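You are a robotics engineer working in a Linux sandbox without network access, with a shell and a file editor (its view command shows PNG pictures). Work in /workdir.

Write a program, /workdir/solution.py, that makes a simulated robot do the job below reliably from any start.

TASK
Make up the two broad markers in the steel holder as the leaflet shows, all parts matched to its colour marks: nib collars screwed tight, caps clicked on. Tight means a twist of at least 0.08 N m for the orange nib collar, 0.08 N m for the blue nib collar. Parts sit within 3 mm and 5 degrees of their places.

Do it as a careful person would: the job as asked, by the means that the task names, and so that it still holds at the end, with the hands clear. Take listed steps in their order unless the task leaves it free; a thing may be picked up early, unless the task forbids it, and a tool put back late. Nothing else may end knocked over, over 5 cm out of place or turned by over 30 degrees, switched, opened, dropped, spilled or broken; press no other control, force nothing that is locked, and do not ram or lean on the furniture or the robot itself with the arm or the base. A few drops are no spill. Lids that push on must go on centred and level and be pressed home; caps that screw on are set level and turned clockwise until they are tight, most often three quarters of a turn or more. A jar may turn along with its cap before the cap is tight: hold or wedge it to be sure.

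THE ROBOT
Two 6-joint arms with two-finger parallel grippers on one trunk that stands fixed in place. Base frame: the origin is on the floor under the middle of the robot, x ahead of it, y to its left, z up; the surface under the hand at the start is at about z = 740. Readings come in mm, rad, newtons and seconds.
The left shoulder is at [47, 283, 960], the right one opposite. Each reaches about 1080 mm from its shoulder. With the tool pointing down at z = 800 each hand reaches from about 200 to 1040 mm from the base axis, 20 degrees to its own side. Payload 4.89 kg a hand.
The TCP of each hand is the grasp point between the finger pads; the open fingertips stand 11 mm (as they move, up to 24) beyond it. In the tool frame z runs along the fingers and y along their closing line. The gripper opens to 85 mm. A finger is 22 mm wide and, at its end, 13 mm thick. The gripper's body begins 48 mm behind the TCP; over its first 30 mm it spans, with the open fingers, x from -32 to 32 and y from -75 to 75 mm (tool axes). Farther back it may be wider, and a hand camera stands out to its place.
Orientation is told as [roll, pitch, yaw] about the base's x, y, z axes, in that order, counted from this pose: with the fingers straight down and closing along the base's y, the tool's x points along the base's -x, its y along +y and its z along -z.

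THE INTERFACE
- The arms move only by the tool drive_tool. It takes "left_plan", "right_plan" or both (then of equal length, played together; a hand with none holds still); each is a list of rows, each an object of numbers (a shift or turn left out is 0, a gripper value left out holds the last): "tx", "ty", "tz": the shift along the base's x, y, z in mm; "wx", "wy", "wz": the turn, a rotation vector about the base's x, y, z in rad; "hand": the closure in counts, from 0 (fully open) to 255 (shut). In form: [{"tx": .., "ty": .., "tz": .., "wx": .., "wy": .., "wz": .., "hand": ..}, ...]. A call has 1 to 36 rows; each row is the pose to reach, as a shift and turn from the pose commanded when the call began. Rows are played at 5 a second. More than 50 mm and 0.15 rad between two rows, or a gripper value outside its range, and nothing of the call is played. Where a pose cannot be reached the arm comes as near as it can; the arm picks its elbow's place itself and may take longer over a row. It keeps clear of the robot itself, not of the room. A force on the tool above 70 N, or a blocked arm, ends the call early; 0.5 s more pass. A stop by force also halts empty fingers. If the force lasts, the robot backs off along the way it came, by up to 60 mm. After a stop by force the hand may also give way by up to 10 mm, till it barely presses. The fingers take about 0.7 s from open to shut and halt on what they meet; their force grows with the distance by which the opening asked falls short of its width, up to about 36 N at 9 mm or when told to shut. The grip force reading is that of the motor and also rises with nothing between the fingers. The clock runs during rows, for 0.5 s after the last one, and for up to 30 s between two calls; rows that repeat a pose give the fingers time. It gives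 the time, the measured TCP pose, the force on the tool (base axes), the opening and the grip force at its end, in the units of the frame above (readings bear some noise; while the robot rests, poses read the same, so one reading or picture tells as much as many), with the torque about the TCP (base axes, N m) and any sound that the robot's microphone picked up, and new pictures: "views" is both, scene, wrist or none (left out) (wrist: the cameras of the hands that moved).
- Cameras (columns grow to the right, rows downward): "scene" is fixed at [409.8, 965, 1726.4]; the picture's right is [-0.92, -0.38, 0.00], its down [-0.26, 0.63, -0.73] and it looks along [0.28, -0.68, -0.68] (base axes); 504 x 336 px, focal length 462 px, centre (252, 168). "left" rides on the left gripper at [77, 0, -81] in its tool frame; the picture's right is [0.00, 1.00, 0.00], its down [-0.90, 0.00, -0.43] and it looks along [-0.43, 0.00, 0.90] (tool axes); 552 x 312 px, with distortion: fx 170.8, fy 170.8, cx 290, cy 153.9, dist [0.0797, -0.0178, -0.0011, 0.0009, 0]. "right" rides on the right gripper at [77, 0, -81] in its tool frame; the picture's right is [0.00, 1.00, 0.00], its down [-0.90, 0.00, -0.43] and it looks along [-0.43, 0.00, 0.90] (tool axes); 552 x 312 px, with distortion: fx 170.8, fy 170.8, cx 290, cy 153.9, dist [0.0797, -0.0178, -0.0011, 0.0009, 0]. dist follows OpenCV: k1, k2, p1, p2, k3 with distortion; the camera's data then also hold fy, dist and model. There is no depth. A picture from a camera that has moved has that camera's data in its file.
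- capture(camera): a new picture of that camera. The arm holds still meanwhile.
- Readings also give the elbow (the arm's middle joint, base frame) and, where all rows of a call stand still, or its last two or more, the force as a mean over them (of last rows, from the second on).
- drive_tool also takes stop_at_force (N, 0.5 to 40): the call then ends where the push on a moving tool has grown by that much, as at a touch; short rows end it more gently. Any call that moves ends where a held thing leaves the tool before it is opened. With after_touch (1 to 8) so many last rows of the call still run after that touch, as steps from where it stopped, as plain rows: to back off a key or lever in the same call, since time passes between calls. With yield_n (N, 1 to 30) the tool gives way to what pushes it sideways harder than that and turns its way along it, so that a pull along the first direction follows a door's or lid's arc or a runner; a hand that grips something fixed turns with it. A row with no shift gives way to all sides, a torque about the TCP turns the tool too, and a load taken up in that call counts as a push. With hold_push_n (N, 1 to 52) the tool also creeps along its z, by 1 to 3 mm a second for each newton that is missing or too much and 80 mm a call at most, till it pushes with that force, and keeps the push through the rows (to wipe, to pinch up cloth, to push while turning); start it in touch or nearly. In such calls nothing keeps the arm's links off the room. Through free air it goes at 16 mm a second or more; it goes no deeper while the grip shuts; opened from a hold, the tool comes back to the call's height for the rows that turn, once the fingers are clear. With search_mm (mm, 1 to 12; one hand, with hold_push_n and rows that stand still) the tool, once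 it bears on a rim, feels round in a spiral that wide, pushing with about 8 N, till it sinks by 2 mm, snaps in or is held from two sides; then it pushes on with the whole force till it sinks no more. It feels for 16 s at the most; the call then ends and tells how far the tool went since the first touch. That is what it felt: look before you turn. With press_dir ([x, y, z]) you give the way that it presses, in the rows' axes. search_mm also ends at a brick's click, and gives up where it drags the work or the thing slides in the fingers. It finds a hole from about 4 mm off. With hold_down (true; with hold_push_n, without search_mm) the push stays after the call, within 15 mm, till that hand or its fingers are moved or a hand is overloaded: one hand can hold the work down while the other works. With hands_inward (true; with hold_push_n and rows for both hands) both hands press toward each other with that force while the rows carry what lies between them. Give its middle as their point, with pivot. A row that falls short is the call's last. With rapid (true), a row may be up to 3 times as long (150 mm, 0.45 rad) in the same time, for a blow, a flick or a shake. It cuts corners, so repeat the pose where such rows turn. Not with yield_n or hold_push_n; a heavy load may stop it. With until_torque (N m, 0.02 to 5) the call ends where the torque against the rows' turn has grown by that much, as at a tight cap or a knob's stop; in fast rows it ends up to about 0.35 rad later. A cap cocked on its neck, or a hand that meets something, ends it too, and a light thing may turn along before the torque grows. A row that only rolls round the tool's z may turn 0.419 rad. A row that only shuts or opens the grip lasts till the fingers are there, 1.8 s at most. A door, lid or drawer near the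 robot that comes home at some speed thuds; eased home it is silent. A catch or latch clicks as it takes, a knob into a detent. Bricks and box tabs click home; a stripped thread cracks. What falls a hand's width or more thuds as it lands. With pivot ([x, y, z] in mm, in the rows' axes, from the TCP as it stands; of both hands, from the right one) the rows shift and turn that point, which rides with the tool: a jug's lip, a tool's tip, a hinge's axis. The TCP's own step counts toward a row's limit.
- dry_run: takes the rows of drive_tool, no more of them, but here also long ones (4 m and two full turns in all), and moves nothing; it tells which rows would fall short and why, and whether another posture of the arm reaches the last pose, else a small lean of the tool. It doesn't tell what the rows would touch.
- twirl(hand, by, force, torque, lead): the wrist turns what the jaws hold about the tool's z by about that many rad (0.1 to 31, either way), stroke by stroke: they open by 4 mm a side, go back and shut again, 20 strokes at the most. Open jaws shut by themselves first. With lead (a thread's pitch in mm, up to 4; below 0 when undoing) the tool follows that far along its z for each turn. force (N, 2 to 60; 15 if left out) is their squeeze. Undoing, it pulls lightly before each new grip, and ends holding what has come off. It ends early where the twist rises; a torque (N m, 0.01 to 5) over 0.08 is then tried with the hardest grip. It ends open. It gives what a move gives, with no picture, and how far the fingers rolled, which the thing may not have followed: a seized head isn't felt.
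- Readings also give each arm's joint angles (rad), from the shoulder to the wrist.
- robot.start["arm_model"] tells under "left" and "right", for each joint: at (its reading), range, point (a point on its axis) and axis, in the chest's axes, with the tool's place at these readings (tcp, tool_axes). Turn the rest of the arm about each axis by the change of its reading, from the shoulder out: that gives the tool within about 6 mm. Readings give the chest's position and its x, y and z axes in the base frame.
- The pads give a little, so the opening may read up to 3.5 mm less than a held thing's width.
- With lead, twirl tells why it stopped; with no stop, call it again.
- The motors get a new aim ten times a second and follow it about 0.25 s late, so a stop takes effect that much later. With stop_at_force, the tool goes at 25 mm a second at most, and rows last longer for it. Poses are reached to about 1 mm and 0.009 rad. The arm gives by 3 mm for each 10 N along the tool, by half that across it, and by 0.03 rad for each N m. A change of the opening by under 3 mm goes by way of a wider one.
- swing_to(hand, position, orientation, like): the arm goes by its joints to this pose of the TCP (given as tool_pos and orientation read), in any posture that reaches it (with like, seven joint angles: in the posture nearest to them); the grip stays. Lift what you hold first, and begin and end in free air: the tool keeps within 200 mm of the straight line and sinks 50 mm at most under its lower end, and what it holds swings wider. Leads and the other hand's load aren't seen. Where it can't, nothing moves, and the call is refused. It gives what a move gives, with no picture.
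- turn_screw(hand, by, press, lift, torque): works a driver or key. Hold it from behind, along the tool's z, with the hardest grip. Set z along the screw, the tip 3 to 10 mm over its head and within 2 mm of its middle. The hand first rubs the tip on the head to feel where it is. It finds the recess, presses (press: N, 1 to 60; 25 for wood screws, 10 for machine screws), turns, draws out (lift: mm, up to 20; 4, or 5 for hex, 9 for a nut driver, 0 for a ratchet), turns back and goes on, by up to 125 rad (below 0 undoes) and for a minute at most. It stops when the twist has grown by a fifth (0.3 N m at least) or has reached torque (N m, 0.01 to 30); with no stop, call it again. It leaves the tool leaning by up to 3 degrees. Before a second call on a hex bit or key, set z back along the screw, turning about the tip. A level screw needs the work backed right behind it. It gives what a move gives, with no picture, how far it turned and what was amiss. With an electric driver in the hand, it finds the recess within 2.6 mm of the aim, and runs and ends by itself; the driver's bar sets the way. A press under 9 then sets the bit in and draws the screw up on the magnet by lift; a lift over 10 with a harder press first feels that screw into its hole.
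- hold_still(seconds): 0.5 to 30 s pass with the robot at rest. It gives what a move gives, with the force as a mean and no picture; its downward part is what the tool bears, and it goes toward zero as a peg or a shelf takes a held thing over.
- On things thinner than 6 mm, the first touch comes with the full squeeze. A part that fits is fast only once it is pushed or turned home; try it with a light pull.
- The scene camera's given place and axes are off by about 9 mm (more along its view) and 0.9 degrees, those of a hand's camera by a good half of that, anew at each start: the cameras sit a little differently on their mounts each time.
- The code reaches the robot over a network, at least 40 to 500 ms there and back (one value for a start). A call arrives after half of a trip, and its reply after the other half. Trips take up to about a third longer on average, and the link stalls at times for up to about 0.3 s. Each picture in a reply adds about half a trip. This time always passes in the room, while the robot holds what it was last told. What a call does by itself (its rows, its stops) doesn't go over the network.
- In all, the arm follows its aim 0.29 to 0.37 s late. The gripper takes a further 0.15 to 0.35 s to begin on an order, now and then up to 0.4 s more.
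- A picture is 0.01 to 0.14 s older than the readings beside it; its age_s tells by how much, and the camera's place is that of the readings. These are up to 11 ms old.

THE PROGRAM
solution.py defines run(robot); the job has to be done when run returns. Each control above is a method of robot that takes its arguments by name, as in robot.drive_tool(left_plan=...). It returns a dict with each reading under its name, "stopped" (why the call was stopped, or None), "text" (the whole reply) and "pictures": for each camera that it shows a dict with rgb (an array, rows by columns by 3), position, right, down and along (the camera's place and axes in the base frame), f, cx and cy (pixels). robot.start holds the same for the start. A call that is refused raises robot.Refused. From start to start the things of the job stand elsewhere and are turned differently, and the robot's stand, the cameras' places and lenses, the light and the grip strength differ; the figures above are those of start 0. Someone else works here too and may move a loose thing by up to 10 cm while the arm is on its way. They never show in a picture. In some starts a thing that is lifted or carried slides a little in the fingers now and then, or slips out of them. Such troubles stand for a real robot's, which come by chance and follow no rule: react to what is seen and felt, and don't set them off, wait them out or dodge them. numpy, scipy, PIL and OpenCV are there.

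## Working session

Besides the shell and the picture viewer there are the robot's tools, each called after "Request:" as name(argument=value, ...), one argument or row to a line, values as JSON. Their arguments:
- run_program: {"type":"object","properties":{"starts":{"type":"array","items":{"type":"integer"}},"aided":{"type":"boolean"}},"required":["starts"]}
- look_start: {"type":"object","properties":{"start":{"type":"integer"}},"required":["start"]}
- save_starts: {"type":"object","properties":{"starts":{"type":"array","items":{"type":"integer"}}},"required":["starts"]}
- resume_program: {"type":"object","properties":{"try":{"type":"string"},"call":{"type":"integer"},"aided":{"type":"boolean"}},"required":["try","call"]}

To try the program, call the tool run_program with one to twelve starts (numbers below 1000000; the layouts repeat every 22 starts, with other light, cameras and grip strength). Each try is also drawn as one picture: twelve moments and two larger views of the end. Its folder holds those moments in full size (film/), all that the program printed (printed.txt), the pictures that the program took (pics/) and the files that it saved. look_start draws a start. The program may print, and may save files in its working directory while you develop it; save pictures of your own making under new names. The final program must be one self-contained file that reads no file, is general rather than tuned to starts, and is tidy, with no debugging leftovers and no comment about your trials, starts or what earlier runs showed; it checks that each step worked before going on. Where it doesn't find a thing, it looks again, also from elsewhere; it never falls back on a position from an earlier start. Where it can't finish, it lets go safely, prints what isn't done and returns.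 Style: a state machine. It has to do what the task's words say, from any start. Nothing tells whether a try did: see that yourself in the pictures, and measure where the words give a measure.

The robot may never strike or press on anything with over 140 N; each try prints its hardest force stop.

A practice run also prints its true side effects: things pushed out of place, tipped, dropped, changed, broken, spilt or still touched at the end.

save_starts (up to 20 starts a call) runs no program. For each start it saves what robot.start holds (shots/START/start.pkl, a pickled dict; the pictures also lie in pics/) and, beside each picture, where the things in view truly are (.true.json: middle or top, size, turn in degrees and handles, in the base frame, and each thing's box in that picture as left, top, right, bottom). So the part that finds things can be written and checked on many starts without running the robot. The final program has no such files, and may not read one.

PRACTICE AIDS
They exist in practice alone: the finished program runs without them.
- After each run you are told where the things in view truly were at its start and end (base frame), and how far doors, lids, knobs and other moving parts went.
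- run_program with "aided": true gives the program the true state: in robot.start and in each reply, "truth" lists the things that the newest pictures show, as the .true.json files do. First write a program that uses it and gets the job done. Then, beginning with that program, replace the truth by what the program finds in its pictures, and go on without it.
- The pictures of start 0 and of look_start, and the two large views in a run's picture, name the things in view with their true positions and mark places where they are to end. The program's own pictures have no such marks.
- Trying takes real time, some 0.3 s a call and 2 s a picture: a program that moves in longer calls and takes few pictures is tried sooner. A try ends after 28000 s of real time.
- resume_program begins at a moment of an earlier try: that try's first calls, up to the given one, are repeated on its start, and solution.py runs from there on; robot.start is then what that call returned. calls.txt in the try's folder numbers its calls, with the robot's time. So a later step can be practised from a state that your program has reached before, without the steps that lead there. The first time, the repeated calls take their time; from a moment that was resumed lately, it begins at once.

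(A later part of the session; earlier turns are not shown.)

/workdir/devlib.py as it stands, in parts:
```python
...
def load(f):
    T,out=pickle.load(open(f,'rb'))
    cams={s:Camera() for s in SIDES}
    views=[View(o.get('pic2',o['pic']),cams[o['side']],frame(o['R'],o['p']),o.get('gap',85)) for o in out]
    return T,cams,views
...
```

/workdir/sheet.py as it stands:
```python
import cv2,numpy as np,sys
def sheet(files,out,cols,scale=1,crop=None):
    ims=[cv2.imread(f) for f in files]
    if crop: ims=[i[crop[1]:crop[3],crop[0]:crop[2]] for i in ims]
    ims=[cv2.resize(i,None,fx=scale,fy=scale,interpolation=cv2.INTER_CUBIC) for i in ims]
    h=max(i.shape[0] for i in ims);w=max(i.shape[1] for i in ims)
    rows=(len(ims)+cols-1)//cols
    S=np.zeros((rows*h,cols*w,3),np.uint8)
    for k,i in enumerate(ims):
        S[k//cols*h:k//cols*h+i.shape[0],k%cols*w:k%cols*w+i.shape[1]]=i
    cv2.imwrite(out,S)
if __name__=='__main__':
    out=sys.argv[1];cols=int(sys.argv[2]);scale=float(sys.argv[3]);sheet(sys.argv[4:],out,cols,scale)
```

View /workdir/tmp/a.png

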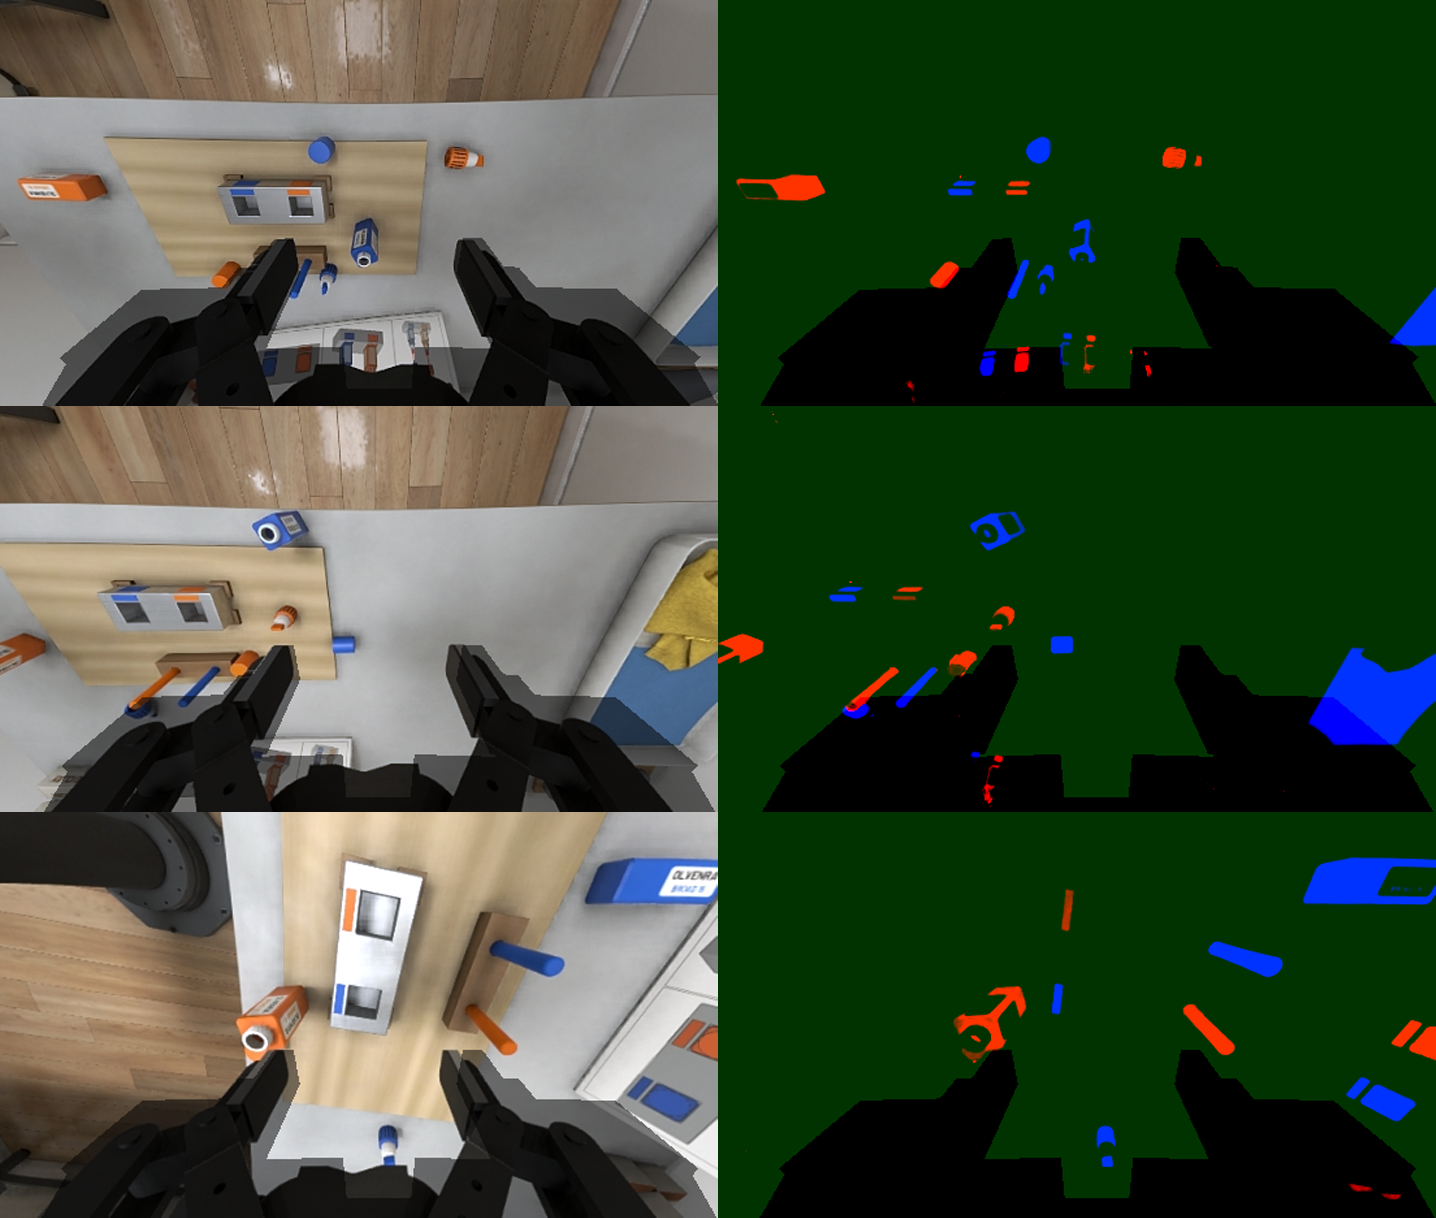

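```bash
cd /workdir && ls && cat build.sh && cat src/a_head.py src/b_shapes.py
```

```text
base.py
build.sh
cal1.py
data
devlib.py
e1.py
e2.py
e3.py
e4.py
e5.py
e6.py
e7.py
kin.py
lib.py
lib0.py
pics
runs
sheet.py
shots
show_truth.py
solution.py
src
start0
t1.py
tmp
#!/bin/bash
cd /workdir; cat src/[a-y]_*.py > lib.py
"""Make up two broad markers in the steel holder: barrels, cartridges, nib collars, caps.

The hand cameras calibrate themselves on the holder and find the parts by fitting their shapes.
A state machine then takes the parts one by one in the leaflet's order. Lengths are in mm and
angles in rad. Poses are 4x4 matrices; a part's frame has its origin at the foot and z along its axis.
"""
import itertools
from dataclasses import dataclass

import cv2
import numpy as np
from scipy.optimize import least_squares
from scipy.spatial.transform import Rotation

SIDES = {"left": 1, "right": -1}
COLOURS = ("orange", "blue")
KINDS = ("barrel", "cartridge", "collar", "cap")
X, Y, Z = np.eye(3)
TOOL_DOWN = np.diag([-1.0, 1.0, -1.0])
TABLE_GUESS = 740.0


class Trouble(Exception):
    """A step did not work; the state machine decides how to go on."""


# ---------------------------------------------------------------- geometry

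def unit(v):
    return v / np.linalg.norm(v, axis=-1, keepdims=True)


def turn(vector):
    return cv2.Rodrigues(np.asarray(vector, float))[0]


def turn_vector(rotation):
    return Rotation.from_matrix(rotation).as_rotvec()


def frame(rotation=np.eye(3), origin=(0, 0, 0)):
    pose = np.eye(4)
    pose[:3, :3], pose[:3, 3] = rotation, origin
    return pose


def inverse(pose):
    return frame(pose[:3, :3].T, -pose[:3, :3].T @ pose[:3, 3])


def carry(pose, points):
    return np.asarray(points, float) @ pose[:3, :3].T + pose[:3, 3]


def shifted(pose, shift):
    return frame(pose[:3, :3], pose[:3, 3] + shift)


def turned(pose, vector, pivot):
    rotation = turn(vector)
    return frame(rotation, pivot - rotation @ pivot) @ pose


def angle_between(a, b):
    return np.arctan2(np.linalg.norm(np.cross(a, b)), np.dot(a, b))


def turn_onto(a, b):
    """The shortest turn that takes direction a to direction b, as a rotation vector."""
    axis = np.cross(a, b)
    return axis / max(np.linalg.norm(axis), 1e-9) * angle_between(a, b)


def circle(radius, corners=24):
    angles = np.arange(corners) * 2 * np.pi / corners
    return radius * np.c_[np.cos(angles), np.sin(angles)]


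def rectangle(half_x, half_y, corner=0.0):
    """Corners of a rectangle, counter-clockwise, optionally cut off."""
    quarter = [(half_x, half_y - corner), (half_x - corner, half_y)] if corner else [(half_x, half_y)]
    quarter = np.array(quarter, float)
    half = np.vstack([quarter, quarter[::-1] * (-1, 1)])
    return np.vstack([half, -half])


def prism(outline, low, high, top_outline=None):
    top_outline = outline if top_outline is None else top_outline
    return np.vstack([np.c_[outline, np.full(len(outline), low)], np.c_[top_outline, np.full(len(outline), high)]])


def box_corners(low, high):
    return np.array(list(itertools.product(*zip(low, high))), float)


# ---------------------------------------------------------------- shapes

HOLDER_TOP_HALF = (30.05, 72.9)
SOCKET_SPACING, SOCKET_HALF = 80.1, 16.77
MARK_X, MARK_HALF = -23.52, (4.14, 15.96)
BOARD_LEVEL, TABLE_LEVEL = -36.0, -44.0
MOUNT_SPREAD = np.array([4.0, 4.0, 7.0, 0.007, 0.007, 0.007])


def fingertip(gap):
    """How far the fingertips stand beyond the TCP at an opening."""
    return np.sqrt(57.5 ** 2 - (gap / 2 - 5.7) ** 2) - 33.0


def finger_boxes(gap):
    """Boxes in the tool's frame that cover the fingers, their links and the palm."""
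    tip, inner = fingertip(gap), gap / 2
    one_side = [((-11, inner, tip - 20), (11, inner + 9, tip)),
                ((-11, inner, tip - 38), (11, inner + 15, tip - 20)),
                ((-19, inner + 2, tip - 58), (19, inner + 32, tip - 38)),
                ((-20, 9, -85), (20, 63 + gap / 10, tip - 58))]
    mirrored = [((low[0], -high[1], low[2]), (high[0], -low[1], high[2])) for low, high in one_side]
    return one_side + mirrored + [((-32, -40, -90), (32, 40, -60))]
```

```bash
cd /workdir && cat src/c_view.py && cat devlib.py t1.py
```

```text
# ---------------------------------------------------------------- pictures

COLOUR_AXES = {"orange": (1.0, -1.5, 0.5), "blue": (-0.6, -0.3, 0.9)}
COLOUR_RAMPS = {"orange": (0.18, 0.30), "blue": (0.15, 0.35)}


class Camera:
    """What is learnt about one hand camera: its white balance and how it sits on its mount."""

    def __init__(self):
        self.gains = None
        self.error = np.zeros(6)

    def balance(self, rgb):
        image = rgb.astype(np.float32)
        if self.gains is None:
            pixels = image.reshape(-1, 3) + 1
            ratios = pixels / pixels[:, 1:2]
            grey = (np.abs(np.log(ratios)).max(1) < 0.23) & (pixels.min(1) > 70) & (pixels.max(1) < 240)
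            self.gains = 1 / np.median(ratios[grey], 0) if grey.sum() > 500 else np.ones(3)
        return image * self.gains.astype(np.float32)


class View:
    """One picture of a hand camera with its colour maps and the part of it that the hand leaves free."""

    def __init__(self, picture, camera, tool, gap):
        self.camera, self.picture, self.tool = camera, picture, tool
        u, _, vt = np.linalg.svd(np.c_[picture["right"], picture["down"], picture["along"]])
        self.given = frame(u @ vt, picture["position"])
        self.image = camera.balance(picture["rgb"])
        self.height, self.width = self.image.shape[:2]
        self.strength, self.mask = {}, {}
        for colour in COLOURS:
            low, high = COLOUR_RAMPS[colour]
            self.strength[colour] = self.image @ np.float32(COLOUR_AXES[colour])
            self.mask[colour] = np.clip((self.strength[colour] / (self.image.max(2) + 12) - low) / (high - low), 0, 1)
        self.update_pose()
        self.free = np.ones((self.height, self.width), np.float32)
        for low, high in finger_boxes(gap):
            self.paint(self.free, carry(tool, box_corners(low, high)), 0)

    def update_pose(self):
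        self.pose = self.given @ frame(turn(self.camera.error[3:]), self.camera.error[:3])
        self.eye = self.pose[:3, 3]

    def flatten(self, points):
        """Points on the ideal image plane; those behind the camera land far outside the picture."""
        local = (points - self.eye) @ self.pose[:3, :3]
        return np.clip(local[..., :2] / np.maximum(local[..., 2:], 1.0), -2.2, 2.2)

    def project(self, points):
        flat = self.flatten(points)
        x, y = flat[..., 0], flat[..., 1]
        k1, k2, p1, p2, k3 = self.picture.get("dist", np.zeros(5))
        r2 = np.minimum(x * x + y * y, 3.6)
        radial = 1 + r2 * (k1 + r2 * (k2 + r2 * k3))
        flat[..., 0], flat[..., 1] = (x * radial + 2 * p1 * x * y + p2 * (r2 + 2 * x * x),
                                      y * radial + 2 * p2 * x * y + p1 * (r2 + 2 * y * y))
        picture = self.picture
        return flat * (picture["f"], picture.get("fy", picture["f"])) + (picture["cx"], picture["cy"])

    def scale(self, point):
        """Pixels per mm at a point."""
        return self.picture["f"] / max((point - self.eye) @ self.pose[:3, 2], 1.0)

    def sees(self, points):
        return sample(self.free, self.project(points)) > 0.9

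    def paint(self, canvas, points, value):
        fill_hull(canvas, self.project(points), value)


def fill_hull(canvas, pixels, value):
    cv2.fillConvexPoly(canvas, cv2.convexHull(np.rint(pixels * 16).astype(np.int32)), value, cv2.LINE_8, 4)


def sample(image, pixels, method=cv2.INTER_LINEAR):
    """Image values at any array of pixel positions; zero outside the picture."""
    flat = pixels.reshape(-1, 2).astype(np.float32)
    padded = np.resize(flat, (max(1, -(-len(flat) // 256)), 256, 2))
    values = cv2.remap(image, padded, None, method, borderMode=cv2.BORDER_CONSTANT)
    return values.ravel()[:len(flat)].reshape(pixels.shape[:-1])


def find_drops(image, pixels, normals, reach):
    """Offset and size of the steepest drop of the image along each normal."""
    steps = np.arange(-reach - 1, reach + 1.01, 0.25)
    profile = sample(image, pixels[:, None] + steps[:, None] * normals[:, None], cv2.INTER_CUBIC)
    drop, places = profile[:, :-6] - profile[:, 6:], steps[3:-3]
    peak = np.where((drop[:, 1:-1] >= drop[:, :-2]) & (drop[:, 1:-1] > drop[:, 2:]), drop[:, 1:-1], 0)
    best = (peak * (1 - 0.4 * (places[1:-1] / reach) ** 2)).argmax(1)
    rows = np.arange(len(best))
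    before, middle, after = (drop[rows, best + k] for k in range(3))
    fraction = np.clip(0.5 * (before - after) / np.minimum(before - 2 * middle + after, -1e-6), -1, 1)
    return places[best + 1] + 0.25 * fraction, peak[rows, best]


def image_normals(view, points, tangents):
    """Pixels of the points, and the unit normals to the right of their tangents in the picture."""
    pixels = view.project(points)
    along = unit(view.project(points + 0.1 * tangents) - pixels + 1e-9)
    return pixels, np.c_[-along[:, 1], along[:, 0]]


# ---------------------------------------------------------------- the holder

def rim_samples(centre, half, count, outward):
    """Points round a rectangle on the holder's top, with tangents that keep the steel on their left."""
    corners = rectangle(*half)[::-outward] + centre
    following = np.roll(corners, -1, 0)
    share = np.linspace(0.15, 0.85, count)[:, None, None]
    points = (corners + share * (following - corners)).reshape(-1, 2)
    tangents = np.tile(unit(following - corners), (count, 1))
    return np.c_[points, np.zeros(len(points))], -np.c_[tangents, np.zeros(len(points))]


class Holder:
    """The steel holder. Its frame lies in the middle of its top, x pointing away from the colour marks."""

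    def __init__(self, place, orange_side):
        self.place = np.array(place, float)
        self.socket_y = {"orange": SOCKET_SPACING / 2 * orange_side, "blue": -SOCKET_SPACING / 2 * orange_side}
        rims = [(rim_samples((0, 0), HOLDER_TOP_HALF, 12, 1), 2)]
        for colour, y in self.socket_y.items():
            rims.append((rim_samples((0, y), (SOCKET_HALF, SOCKET_HALF), 6, -1), 2))
            rims.append((rim_samples((MARK_X, y), MARK_HALF, 6, -1), 0 if colour == "blue" else 2))
        self.points = np.vstack([rim[0] for rim, _ in rims])
        self.tangents = np.vstack([rim[1] for rim, _ in rims])
        self.channels = np.concatenate([np.full(len(rim[0]), channel) for rim, channel in rims])

    @property
    def pose(self):
        return frame(turn(Z * self.place[3]), self.place[:3])

    def seat(self, colour, kind):
        """The pose in which a part belongs."""
        return self.pose @ frame(origin=(0, self.socket_y[colour], SHAPES[kind].seat))

    def best_shift(self, view, reach):
        """The shift in the picture that lays the holder's edges best onto the edges seen."""
        pose = self.pose
        pixels, normals = image_normals(view, carry(pose, self.points), self.tangents @ pose[:3, :3].T)
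        shifts = np.array(list(itertools.product(range(-reach, reach + 1), repeat=2)), float)
        total = np.zeros(len(shifts))
        for channel in (0, 2):
            chosen = self.channels == channel
            image, places = np.ascontiguousarray(view.image[..., channel]), pixels[chosen] + shifts[:, None]
            drop = sample(image, places - 1.2 * normals[chosen]) - sample(image, places + 1.2 * normals[chosen])
            total += (np.clip(drop, -10, 40) * sample(view.free, places + 1.2 * normals[chosen])).sum(1)
        return shifts[total.argmax()], total.max() / len(pixels) / 40

    def match(self, view, reach, shift=0.0):
        """Pairs the holder's edge points with edges in the picture."""
        pose = self.pose
        pixels, normals = image_normals(view, carry(pose, self.points), self.tangents @ pose[:3, :3].T)
        pixels += shift
        offsets, drops = np.zeros((2, len(pixels)))
        for channel in (0, 2):
            chosen = self.channels == channel
            image = np.ascontiguousarray(view.image[..., channel])
            offsets[chosen], drops[chosen] = find_drops(image, pixels[chosen], normals[chosen], reach)
        good = (drops > 15) & (sample(view.free, pixels + (reach + 1) * normals) > 0.9)
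        return self.points[good], (pixels + offsets[:, None] * normals)[good], normals[good]

    def adjust(self, views, cameras=(), reaches=(3, 2, 1.5), shifts=None, spread=(20, 20, 6, 0.3)):
        """Fits the holder's place, and the mounts of the given cameras, to the views.

        Returns the share of the edge points that fit in each view."""
        guess = self.place.copy()

        def residuals(values):
            self.place = values[:4]
            for camera, error in zip(cameras, values[4:].reshape(-1, 6)):
                camera.error = error
            pose, errors = self.pose, []
            for view, (points, found, normals) in zip(views, matches):
                view.update_pose()
                errors.append(((view.project(carry(pose, points)) - found) * normals).sum(1))
            return errors

        def weighted(values):
            errors = np.concatenate(residuals(values)) / tolerance
            mounts = values[4:].reshape(-1, 6) / MOUNT_SPREAD
            robust = np.sign(errors) * np.sqrt(np.log1p(errors ** 2))
            return np.r_[0.4 * robust, (values[:4] - guess) / spread, mounts.ravel()]

        for step, reach in enumerate(reaches):
            offsets = shifts if shifts is not None and step == 0 else [0.0] * len(views)
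            matches = [self.match(view, reach, shift) for view, shift in zip(views, offsets)]
            tolerance = max(0.3, reach ** 2 / 10)
            start = np.concatenate([self.place] + [camera.error for camera in cameras])
            fitted = residuals(least_squares(weighted, start, x_scale="jac", max_nfev=25).x)
        return np.array([(np.abs(errors) < 0.7).sum() / len(self.points) for errors in fitted])


def spot_holder(views):
    """Looks for the pair of colour marks beside two sockets; returns the holder or None."""
    height = TABLE_GUESS - TABLE_LEVEL
    grid = np.stack(np.meshgrid(np.arange(400.0, 1100, 2), np.arange(-600.0, 600, 2), [height]), -1)[:, :, 0]
    guesses = []
    for view in views:
        pixels, spots = view.project(grid), []
        for colour in COLOURS:
            plan = (sample(view.mask[colour], pixels) > 0.5).astype(np.uint8)
            _, _, stats, centres = cv2.connectedComponentsWithStats(plan)
            spots.append([grid[0, 0, :2] + 2 * c for c, s in zip(centres, stats) if 20 < s[cv2.CC_STAT_AREA] < 300])
        for orange, blue in itertools.product(*spots):
            if abs(np.linalg.norm(orange - blue) - SOCKET_SPACING) < 10:
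                for side in (1, -1):
                    across = unit(orange - blue) * side
                    ahead = np.array([across[1], -across[0]])
                    holder = Holder([*((orange + blue) / 2 - MARK_X * ahead), height, np.arctan2(*ahead[::-1])], side)
                    guesses.append((holder, view, *holder.best_shift(view, 5)))
    best, best_share = None, 0.45
    for holder, view, shift, _ in sorted(guesses, key=lambda guess: -guess[3])[:6]:
        share = holder.adjust([view], shifts=[shift], spread=(20, 20, 15, 0.3))[0]
        if share > best_share:
            best, best_share = holder, share
    return best


def calibrate(holder, views):
    """Fits the cameras' mounts and the holder's place together; returns the share of fitting edges per view."""
    cameras = list({id(view.camera): view.camera for view in views}.values())
    for _ in range(2):
        found = [holder.best_shift(view, 10) for view in views]
        usable = [k for k, (_, score) in enumerate(found) if score > 0.3]
        if usable:
            holder.adjust([views[k] for k in usable], cameras, (4, 3, 2), [found[k][0] for k in usable])
        for view in views:
            view.update_pose()
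    return holder.adjust(views, cameras, (2, 1.5))
from lib import *
import pickle,time
np.set_printoptions(precision=2,suppress=True,linewidth=200)
def load(f):
    T,out=pickle.load(open(f,'rb'))
    cams={s:Camera() for s in SIDES}
    views=[View(o.get('pic2',o['pic']),cams[o['side']],frame(o['R'],o['p']),o.get('gap',85)) for o in out]
    return T,cams,views
def load_cal(s):
    T,cams,views=load(f'data/{s}.pkl');h=spot_holder(views[:4]);sh=calibrate(h,views)
    return T,cams,views,h
def tile(ims,out,cols,scale=1):
    ims=[cv2.resize(np.clip(i,0,255).astype('u1'),None,fx=scale,fy=scale,interpolation=cv2.INTER_CUBIC) for i in ims]
    h=max(i.shape[0] for i in ims);w=max(i.shape[1] for i in ims);S=np.zeros((-(-len(ims)//cols)*h,cols*w,3),'u1')
    for k,i in enumerate(ims): S[k//cols*h:k//cols*h+i.shape[0],k%cols*w:k%cols*w+i.shape[1]]=i
    cv2.imwrite(out,S[:,:,::-1])
from devlib import *
ims=[]
for s in (0,2,3,4,7,9):
    T,cams,views=load(f'data/{s}.pkl');t=time.time()
    h=spot_holder(views[:4]);p0=h.place.copy();t1=time.time()
    sh=calibrate(h,views)
    print(s,T['steel marker holder']['centre'],p0,h.place,h.socket_y['orange'],'t %.1f %.1f'%(t1-t,time.time()-t1));print('  ',sh);print('  ',[c.error*[1,1,1,1e3,1e3,1e3] for c in cams.values()],[c.gains for c in cams.values()])
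    if s in(7,4,9):
        v=views[0 if s!=9 else 7];ims+=[v.image*(0.5+0.5*v.free[...,None]),np.stack([v.mask['orange'],0.2*v.free,v.mask['blue']],-1)*255]
tile(ims,'tmp/a.png',2,1.3)
```

```bash
cd /workdir && cat base.py kin.py e6.py e7.py
```

```text
import numpy as np, cv2, pickle, time
from scipy.spatial.transform import Rotation as Rot
R0=np.diag([-1.,1.,-1.])
def rpy2R(o): return Rot.from_euler('xyz',o).as_matrix()@R0
def R2rpy(R): return Rot.from_matrix(R@R0).as_euler('xyz')
class Arm:
    def __init__(s,robot,side):
        s.robot=robot;s.side=side;s.take(robot.start)
    def take(s,r):
        s.r=r
        if s.side+'_tool_pos' in r:
            s.p=np.array(r[s.side+'_tool_pos'],float);s.R=rpy2R(r[s.side+'_orientation'])
            s.f=np.array(r[s.side+'_force']);s.m=np.array(r[s.side+'_moment']);s.gap=r[s.side+'_finger_gap'];s.q=r[s.side+'_joint angles']
        return r
    def rows(s,p,R,step=45,astep=0.14,hand=None):
        d=np.array(p,float)-s.p; w=Rot.from_matrix(R@s.R.T).as_rotvec()
        n=int(max(1,np.ceil(np.linalg.norm(d)/step),np.ceil(np.linalg.norm(w)/astep)))
        out=[]
        for i in range(1,n+1):
            k=i/n
            row=dict(zip(('tx','ty','tz','wx','wy','wz'),map(float,np.r_[d*k,w*k])))
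            if hand is not None: row['hand']=hand
            out.append(row)
        return out
    def go(s,p,R=None,step=45,astep=0.14,hand=None,hold=1,**kw):
        R=s.R if R is None else R
        while True:
            rows=s.rows(p,R,step,astep,hand)
            if len(rows)+hold<=36: break
            r=s.drive(rows[:30])
            if r['stopped']: return r
        return s.drive(rows+[rows[-1]]*hold,**kw)
    def drive(s,rows,**kw):
        r=s.take(s.robot.drive_tool(**{s.side+'_plan':rows},**kw))
        if r['stopped']: print('STOP',r['stopped'])
        return r
    def grip(s,hand,n=1): return s.drive([{'hand':hand}]*n)
    def snap(s):
        return s.robot.capture(camera=s.side)
CAMP=np.array([77.,0,-81.]); a_=np.arcsin(0.4294)
CAMR=np.array([[0,1,0],[-np.cos(a_),0,-np.sin(a_)],[-np.sin(a_),0,np.cos(a_)]]).T
def unit(v): v=np.array(v,float); return v/np.linalg.norm(v)
def lookat(c,t,down):
    z=unit(np.array(t,float)-c);x=unit(np.cross(down,z));y=np.cross(z,x)
    R=np.c_[x,y,z]@CAMR.T
    return np.array(c,float)-R@CAMP,R
def Rz(a): return Rot.from_rotvec([0,0,a]).as_matrix()
def Ry(a): return Rot.from_rotvec([0,a,0]).as_matrix()
def Rx(a): return Rot.from_rotvec([a,0,0]).as_matrix()
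def truth(r,name):
    for t in r['truth']:
        if t['name']==name: return t
np.set_printoptions(precision=2,suppress=True,linewidth=200)
def cnt(g): return int(round(255*(1-g/85)))
def show(a,r,tag,name=None):
    t=truth(r,name) if name and 'truth' in r else None
    print(tag,a.p,'f',a.f,'m',a.m,'gap',a.gap,t and (t['centre'],t['yaw'],t['tilt']),[l for l in r['text'].split('\n') if not any(k in l for k in('_tool_pos','_orientation','_force','_moment','_gap','_joint','_elbow','chest','clock','joints allow','mean force'))])
def settle(a,p,R,tol=0.5):
    for i in range(6):
        if np.linalg.norm((a.p-p)[:2])<tol and abs(a.p[2]-p[2])<1.2: break
        a.go(a.p+(p-a.p)*0.7,R)
    return i
class Chain:
    def __init__(s,start,side):
        m=start['arm_model'][side]
        A=np.array(start['chest axes'],float).T;o=np.array(start['chest position'],float)
        idx=[i for i,a in enumerate(m['axis']) if np.linalg.norm(a)>0.5]
        s.idx=idx
        s.q0=np.array(m['at'])[idx];s.lim=np.array(m['range'])[idx]
        s.pt=np.array(m['point'])[idx]@A.T+o
        ax=np.array(m['axis'])[idx]@A.T;s.ax=ax/np.linalg.norm(ax,axis=1)[:,None]
        s.p0=A@np.array(m['tcp'])+o;s.R0=A@np.array(m['tool_axes']).T
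    def fk(s,q):
        R=np.eye(3);t=np.zeros(3);pts=[];axs=[]
        for i in range(6):
            pts.append(R@s.pt[i]+t);axs.append(R@s.ax[i])
            Ri=cv2.Rodrigues(s.ax[i]*(q[i]-s.q0[i]))[0]
            t=t+R@(s.pt[i]-Ri@s.pt[i]);R=R@Ri
        return R@s.p0+t,R@s.R0,np.array(pts),np.array(axs)
    def ik(s,p,R,q,it=40):
        q=np.array(q,float)
        for _ in range(it):
            pp,RR,pts,axs=s.fk(q)
            e=np.r_[p-pp,200*cv2.Rodrigues(R@RR.T)[0].ravel()]
            if np.linalg.norm(e)<0.1: break
            J=np.r_[np.cross(axs,pp-pts).T,200*axs.T]
            dq=J.T@np.linalg.solve(J@J.T+25*np.eye(6),e)
            dq*=min(1,0.4/np.abs(dq).max())
            q=np.clip(q+dq,s.lim[:,0],s.lim[:,1])
        return q,np.linalg.norm(e)
def run(robot):
    L=Arm(robot,'left');R=Arm(robot,'right')
    T={t['name']:t for t in robot.start['truth']}
    R.go([560,-450,1050],R0)
    a=L
    def pick(name,up,yaw,op):
        t=T[name];c=np.array(t['centre']);c[2]=t['foot_top_z'][0]+up;c[0]-=.5
        Rr=Rz(yaw)@R0
        a.go([c[0],c[1],980],Rr,hand=cnt(op));a.go(c+[0,0,50],Rr);a.go(c+[0,0,15],Rr,step=20);a.go(c,Rr,step=8,hold=2);settle(a,c,Rr)
        r=a.grip(255);r=a.drive([{}]*2,views='wrist');show(a,r,'grip',name)
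        up=a.p[2]-t['foot_top_z'][0]
        r=a.go([c[0],c[1],1000],Rr,step=30);
        return up
    def above(name,tgt):
        a.go([tgt[0],tgt[1],1000],R0);a.go(tgt+[0,0,16],R0);a.go(tgt+[0,0,4],R0,step=6);settle(a,tgt+[0,0,4],R0);r=a.drive([{}],views='wrist');show(a,r,'above',name)
    S={'orange':np.array([725.8,164.8,0]),'blue':np.array([725.8,84.8,0])}
    for col in S:
        name=col+' marker barrel';y=np.radians((T[name]['yaw']+45)%90-45)
        up=pick(name,70,y,60)
        tgt=S[col]+[0,0,784+up];above(name,tgt)
        r=a.go(tgt+[0,0,-35],R0,step=5,stop_at_force=6);show(a,r,'down',name)
        if a.p[2]>tgt[2]-10:
            r=a.drive([{}]*4,hold_push_n=12,search_mm=4);show(a,r,'search',name)
        r=a.grip(cnt(48));r=a.go([a.p[0],a.p[1],950])
    for col in S:
        name=col+' ink cartridge'
        up=pick(name,96+15,0,35)
        tgt=S[col]+[0,0,846+up];above(name,tgt)
        r=a.go(tgt+[0,0,-100],R0,step=5,stop_at_force=4);show(a,r,'down',name)
        r=a.grip(cnt(35));r=a.go([a.p[0],a.p[1],950])
    for col in S:
        name=col+' nib collar'
        up=pick(name,28,0,50)
        tgt=S[col]+[0,0,856+up];above(name,tgt)
        r=a.go(tgt+[0,0,-30],R0,step=4,stop_at_force=4,views='wrist');show(a,r,'down',name);print('bottom at',a.p[2]-up)
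        r=a.drive([{}]*3,hold_push_n=6,views='wrist');show(a,r,'push',name);print('bottom at',a.p[2]-up)
        for k in range(8):
            r=a.take(robot.twirl(hand='left',by=6.28,force=20,torque=0.15,lead=3));show(a,r,'twirl',name)
            if k>=5:break
        a.grip(255);r=a.drive([{}]*3,views='wrist');show(a,r,'hold',name)
        for k in range(6):
            r=a.drive([{'wz':-0.04}]*3);show(a,r,'turn %.3f %s'%(R2rpy(a.R)[2],r['left_moment']),name)
        r=a.grip(cnt(48));r=a.go([a.p[0],a.p[1],980]);r=a.go(a.p,R0,views='both');show(a,r,'done',name)
    for col in S:
        name=col+' broad marker cap'
        up=pick(name,36,0,50)
        tgt=S[col]+[0,0,892+up];above(name,tgt)
        r=a.go(tgt+[0,0,-50],R0,step=4,stop_at_force=4,views='wrist');show(a,r,'down',name);print('bottom at',a.p[2]-up)
        for F in (5,10,15,20,25,30):
            r=a.drive([{}]*5,hold_push_n=F,views='wrist');show(a,r,'push%d'%F,name);print('bottom at',a.p[2]-up)
        for k in range(4):
            r=a.drive([{'tz':2}]*3);show(a,r,'pull',name)
            if a.f[2]<-4:break
        r=a.grip(cnt(48));r=a.go([a.p[0],a.p[1],1000],views='both');show(a,r,'done',name)
def run(robot):
    A={'left':Arm(robot,'left'),'right':Arm(robot,'right')}
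    T={t['name']:t for t in robot.start['truth']}
    h=np.array(T['steel marker holder']['centre'])+[0,0,18]
    out=[]
    for x,y in ((700,230),(850,200)):
        rows={s:A[s].rows([x,y*sg,1000],R0) for s,sg in (('left',1),('right',-1))}
        n=max(map(len,rows.values()))+2
        r=robot.drive_tool(**{s+'_plan':v+[v[-1]]*(n-len(v)) for s,v in rows.items()},views='wrist')
        for s in A: A[s].take(r);out.append(dict(side=s,p=A[s].p,R=A[s].R,pic=r['pictures'][s],q=A[s].q,gap=A[s].gap))
        T.update({t['name']:t for t in r['truth']})
    for side,sg in (('left',1),('right',-1)):
        a=A[side];o=A['right' if sg>0 else 'left']
        o.go([600,-sg*450,1000],R0)
        for yaw,pitch,d,off in [(1.5*sg,-0.4,120,0),(0,-0.5,120,0),(0,0,115,40),(-1.4*sg,0,115,30),(-2.5*sg,0,115,30)]:
            Rr=Rz(yaw)@Ry(pitch)@R0
            p=h+Rz(yaw)@np.array([off,0,0])+[0,0,d]
            r=a.go(p,Rr,hold=2,views='wrist')
            out.append(dict(side=side,p=a.p,R=a.R,pic=r['pictures'][side],q=a.q,gap=a.gap))
        a.go(a.p+[0,0,50],Rz(-sg)@R0)
    pickle.dump((T,out),open('cal.pkl','wb'))
```

```bash
cd /workdir && ls runs runs/005_start14/pics runs/010_start5/pics runs/004_start0/pics | head -150; python3 -c "
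import json;print(json.dumps(json.load(open('shots/0/pics/000_left.true.json')))[:3000])" ; ls shots/0 shots/0/pics
```

```text
runs:
002_start1
004_start0
005_start14
005_start19
006_start1
006_start13
007_start5
008_start5
009_start5
010_start5
011_start5
012_start0
012_start2
012_start3
012_start4
012_start7
012_start9

runs/004_start0/pics:
000_left.json
000_left.png
000_right.json
000_right.png
000_scene.json
000_scene.png
002_left.json
002_left.png
003_left.json
003_left.png
005_left.json
005_left.png
006_left.json
006_left.png
007_left.json
007_left.png
009_left.json
009_left.png
010_left.json
010_left.png
011_left.json
011_left.png
012_left.json
012_left.png

runs/005_start14/pics:
000_left.json
000_left.png
000_right.json
000_right.png
000_scene.json
000_scene.png
002_right.json
002_right.png
004_right.json
004_right.png
004_scene.json
004_scene.png
007_right.json
007_right.png
013_left.json
013_left.png
015_left.json
015_left.png
015_scene.json
015_scene.png
018_left.json
018_left.png

runs/010_start5/pics:
000_left.json
000_left.png
000_right.json
000_right.png
000_scene.json
000_scene.png
016_left.json
016_left.png
029_left.json
029_left.png
048_left.json
048_left.png
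060_left.json
060_left.png
076_left.json
076_left.png
083_left.json
083_left.png
099_left.json
099_left.png
106_left.json
106_left.png
119_left.json
119_left.png
129_left.json
129_left.png
130_left.json
130_left.png
131_left.json
131_left.png
144_left.json
144_left.png
153_left.json
153_left.png
153_scene.json
153_scene.png
159_left.json
159_left.png
170_left.json
170_left.png
171_left.json
171_left.png
172_left.json
172_left.png
184_left.json
184_left.png
193_left.json
193_left.png
193_scene.json
193_scene.png
200_left.json
200_left.png
208_left.json
208_left.png
209_left.json
209_left.png
211_left.json
211_left.png
212_left.json
212_left.png
213_left.json
213_left.png
214_left.json
214_left.png
215_left.json
215_left.png
216_left.json
216_left.png
222_left.json
222_left.png
222_scene.json
222_scene.png
234_left.json
234_left.png
246_left.json
246_left.png
247_left.json
247_left.png
248_left.json
248_left.png
{"time_s": 0.0, "things": [{"name": "orange marker barrel", "centre": [719.0, -227.0, 756.0], "size": [32.0, 32.0, 90.0], "yaw": 170.0, "tilt": 90, "foot_top_z": [740.0, 772.0], "box": [107, 174, 150, 192]}, {"name": "orange ink cartridge", "centre": [841.0, 43.0, 798.0], "size": [13.0, 13.0, 96.0], "yaw": -90.0, "tilt": 0, "foot_top_z": [750.0, 846.0]}, {"name": "blue marker barrel", "centre": [781.0, -117.0, 793.0], "size": [32.0, 32.0, 90.0], "yaw": -15.0, "tilt": 0, "foot_top_z": [748.0, 838.0], "box": [151, 192, 182, 222]}, {"name": "blue ink cartridge", "centre": [841.0, 107.0, 798.0], "size": [13.0, 13.0, 96.0], "yaw": -90.0, "tilt": 0, "foot_top_z": [750.0, 846.0], "box": [242, 213, 251, 237]}, {"name": "orange nib collar", "centre": [664.0, 360.0, 767.0], "size": [30.0, 30.0, 54.0], "yaw": 64.0, "tilt": 0, "foot_top_z": [740.0, 794.0], "box": [326, 156, 339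, 171]}, {"name": "orange broad marker cap", "centre": [795.0, 115.0, 766.0], "size": [30.0, 30.0, 37.0], "yaw": 117.0, "tilt": 0, "foot_top_z": [748.0, 785.0], "box": [244, 196, 257, 210]}, {"name": "blue nib collar", "centre": [918.0, -33.0, 767.0], "size": [30.0, 30.0, 54.0], "yaw": -174.0, "tilt": 0, "foot_top_z": [740.0, 794.0]}, {"name": "blue broad marker cap", "centre": [612.0, 207.0, 758.0], "size": [30.0, 30.0, 37.0], "yaw": 75.0, "tilt": 0, "foot_top_z": [740.0, 777.0], "box": [271, 139, 284, 155]}, {"name": "steel marker holder", "centre": [726.0, 75.0, 766.0], "size": [148.0, 62.0, 36.0], "yaw": -90.0, "tilt": 0, "foot_top_z": [748.0, 784.0], "box": [204, 172, 261, 197]}]}
shots/0:
pics
start.pkl

shots/0/pics:
000_left.json
000_left.png
000_left.true.json
000_right.json
000_right.png
000_right.true.json
000_scene.json
000_scene.png
000_scene.true.json
```

View /workdir/start0/pics/000_scene.png

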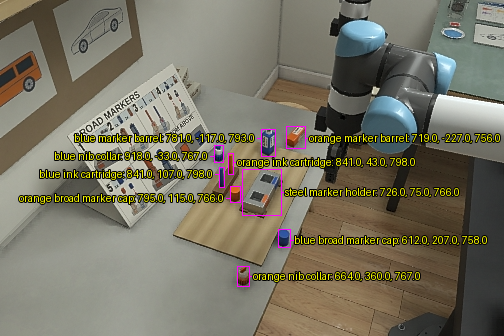

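```bash
cd /workdir && python3 sheet.py tmp/a.png 2 1.6 runs/005_start14/pics/002_right.png runs/005_start14/pics/004_right.png runs/005_start14/pics/007_right.png runs/005_start14/pics/013_left.png runs/005_start14/pics/015_left.png runs/005_start14/pics/018_left.png; python3 sheet.py tmp/b.png 3 1.1 runs/004_start0/pics/0{02,03,05,06,07,09,10,11,12}_left.png
```

```text
(no output)
```

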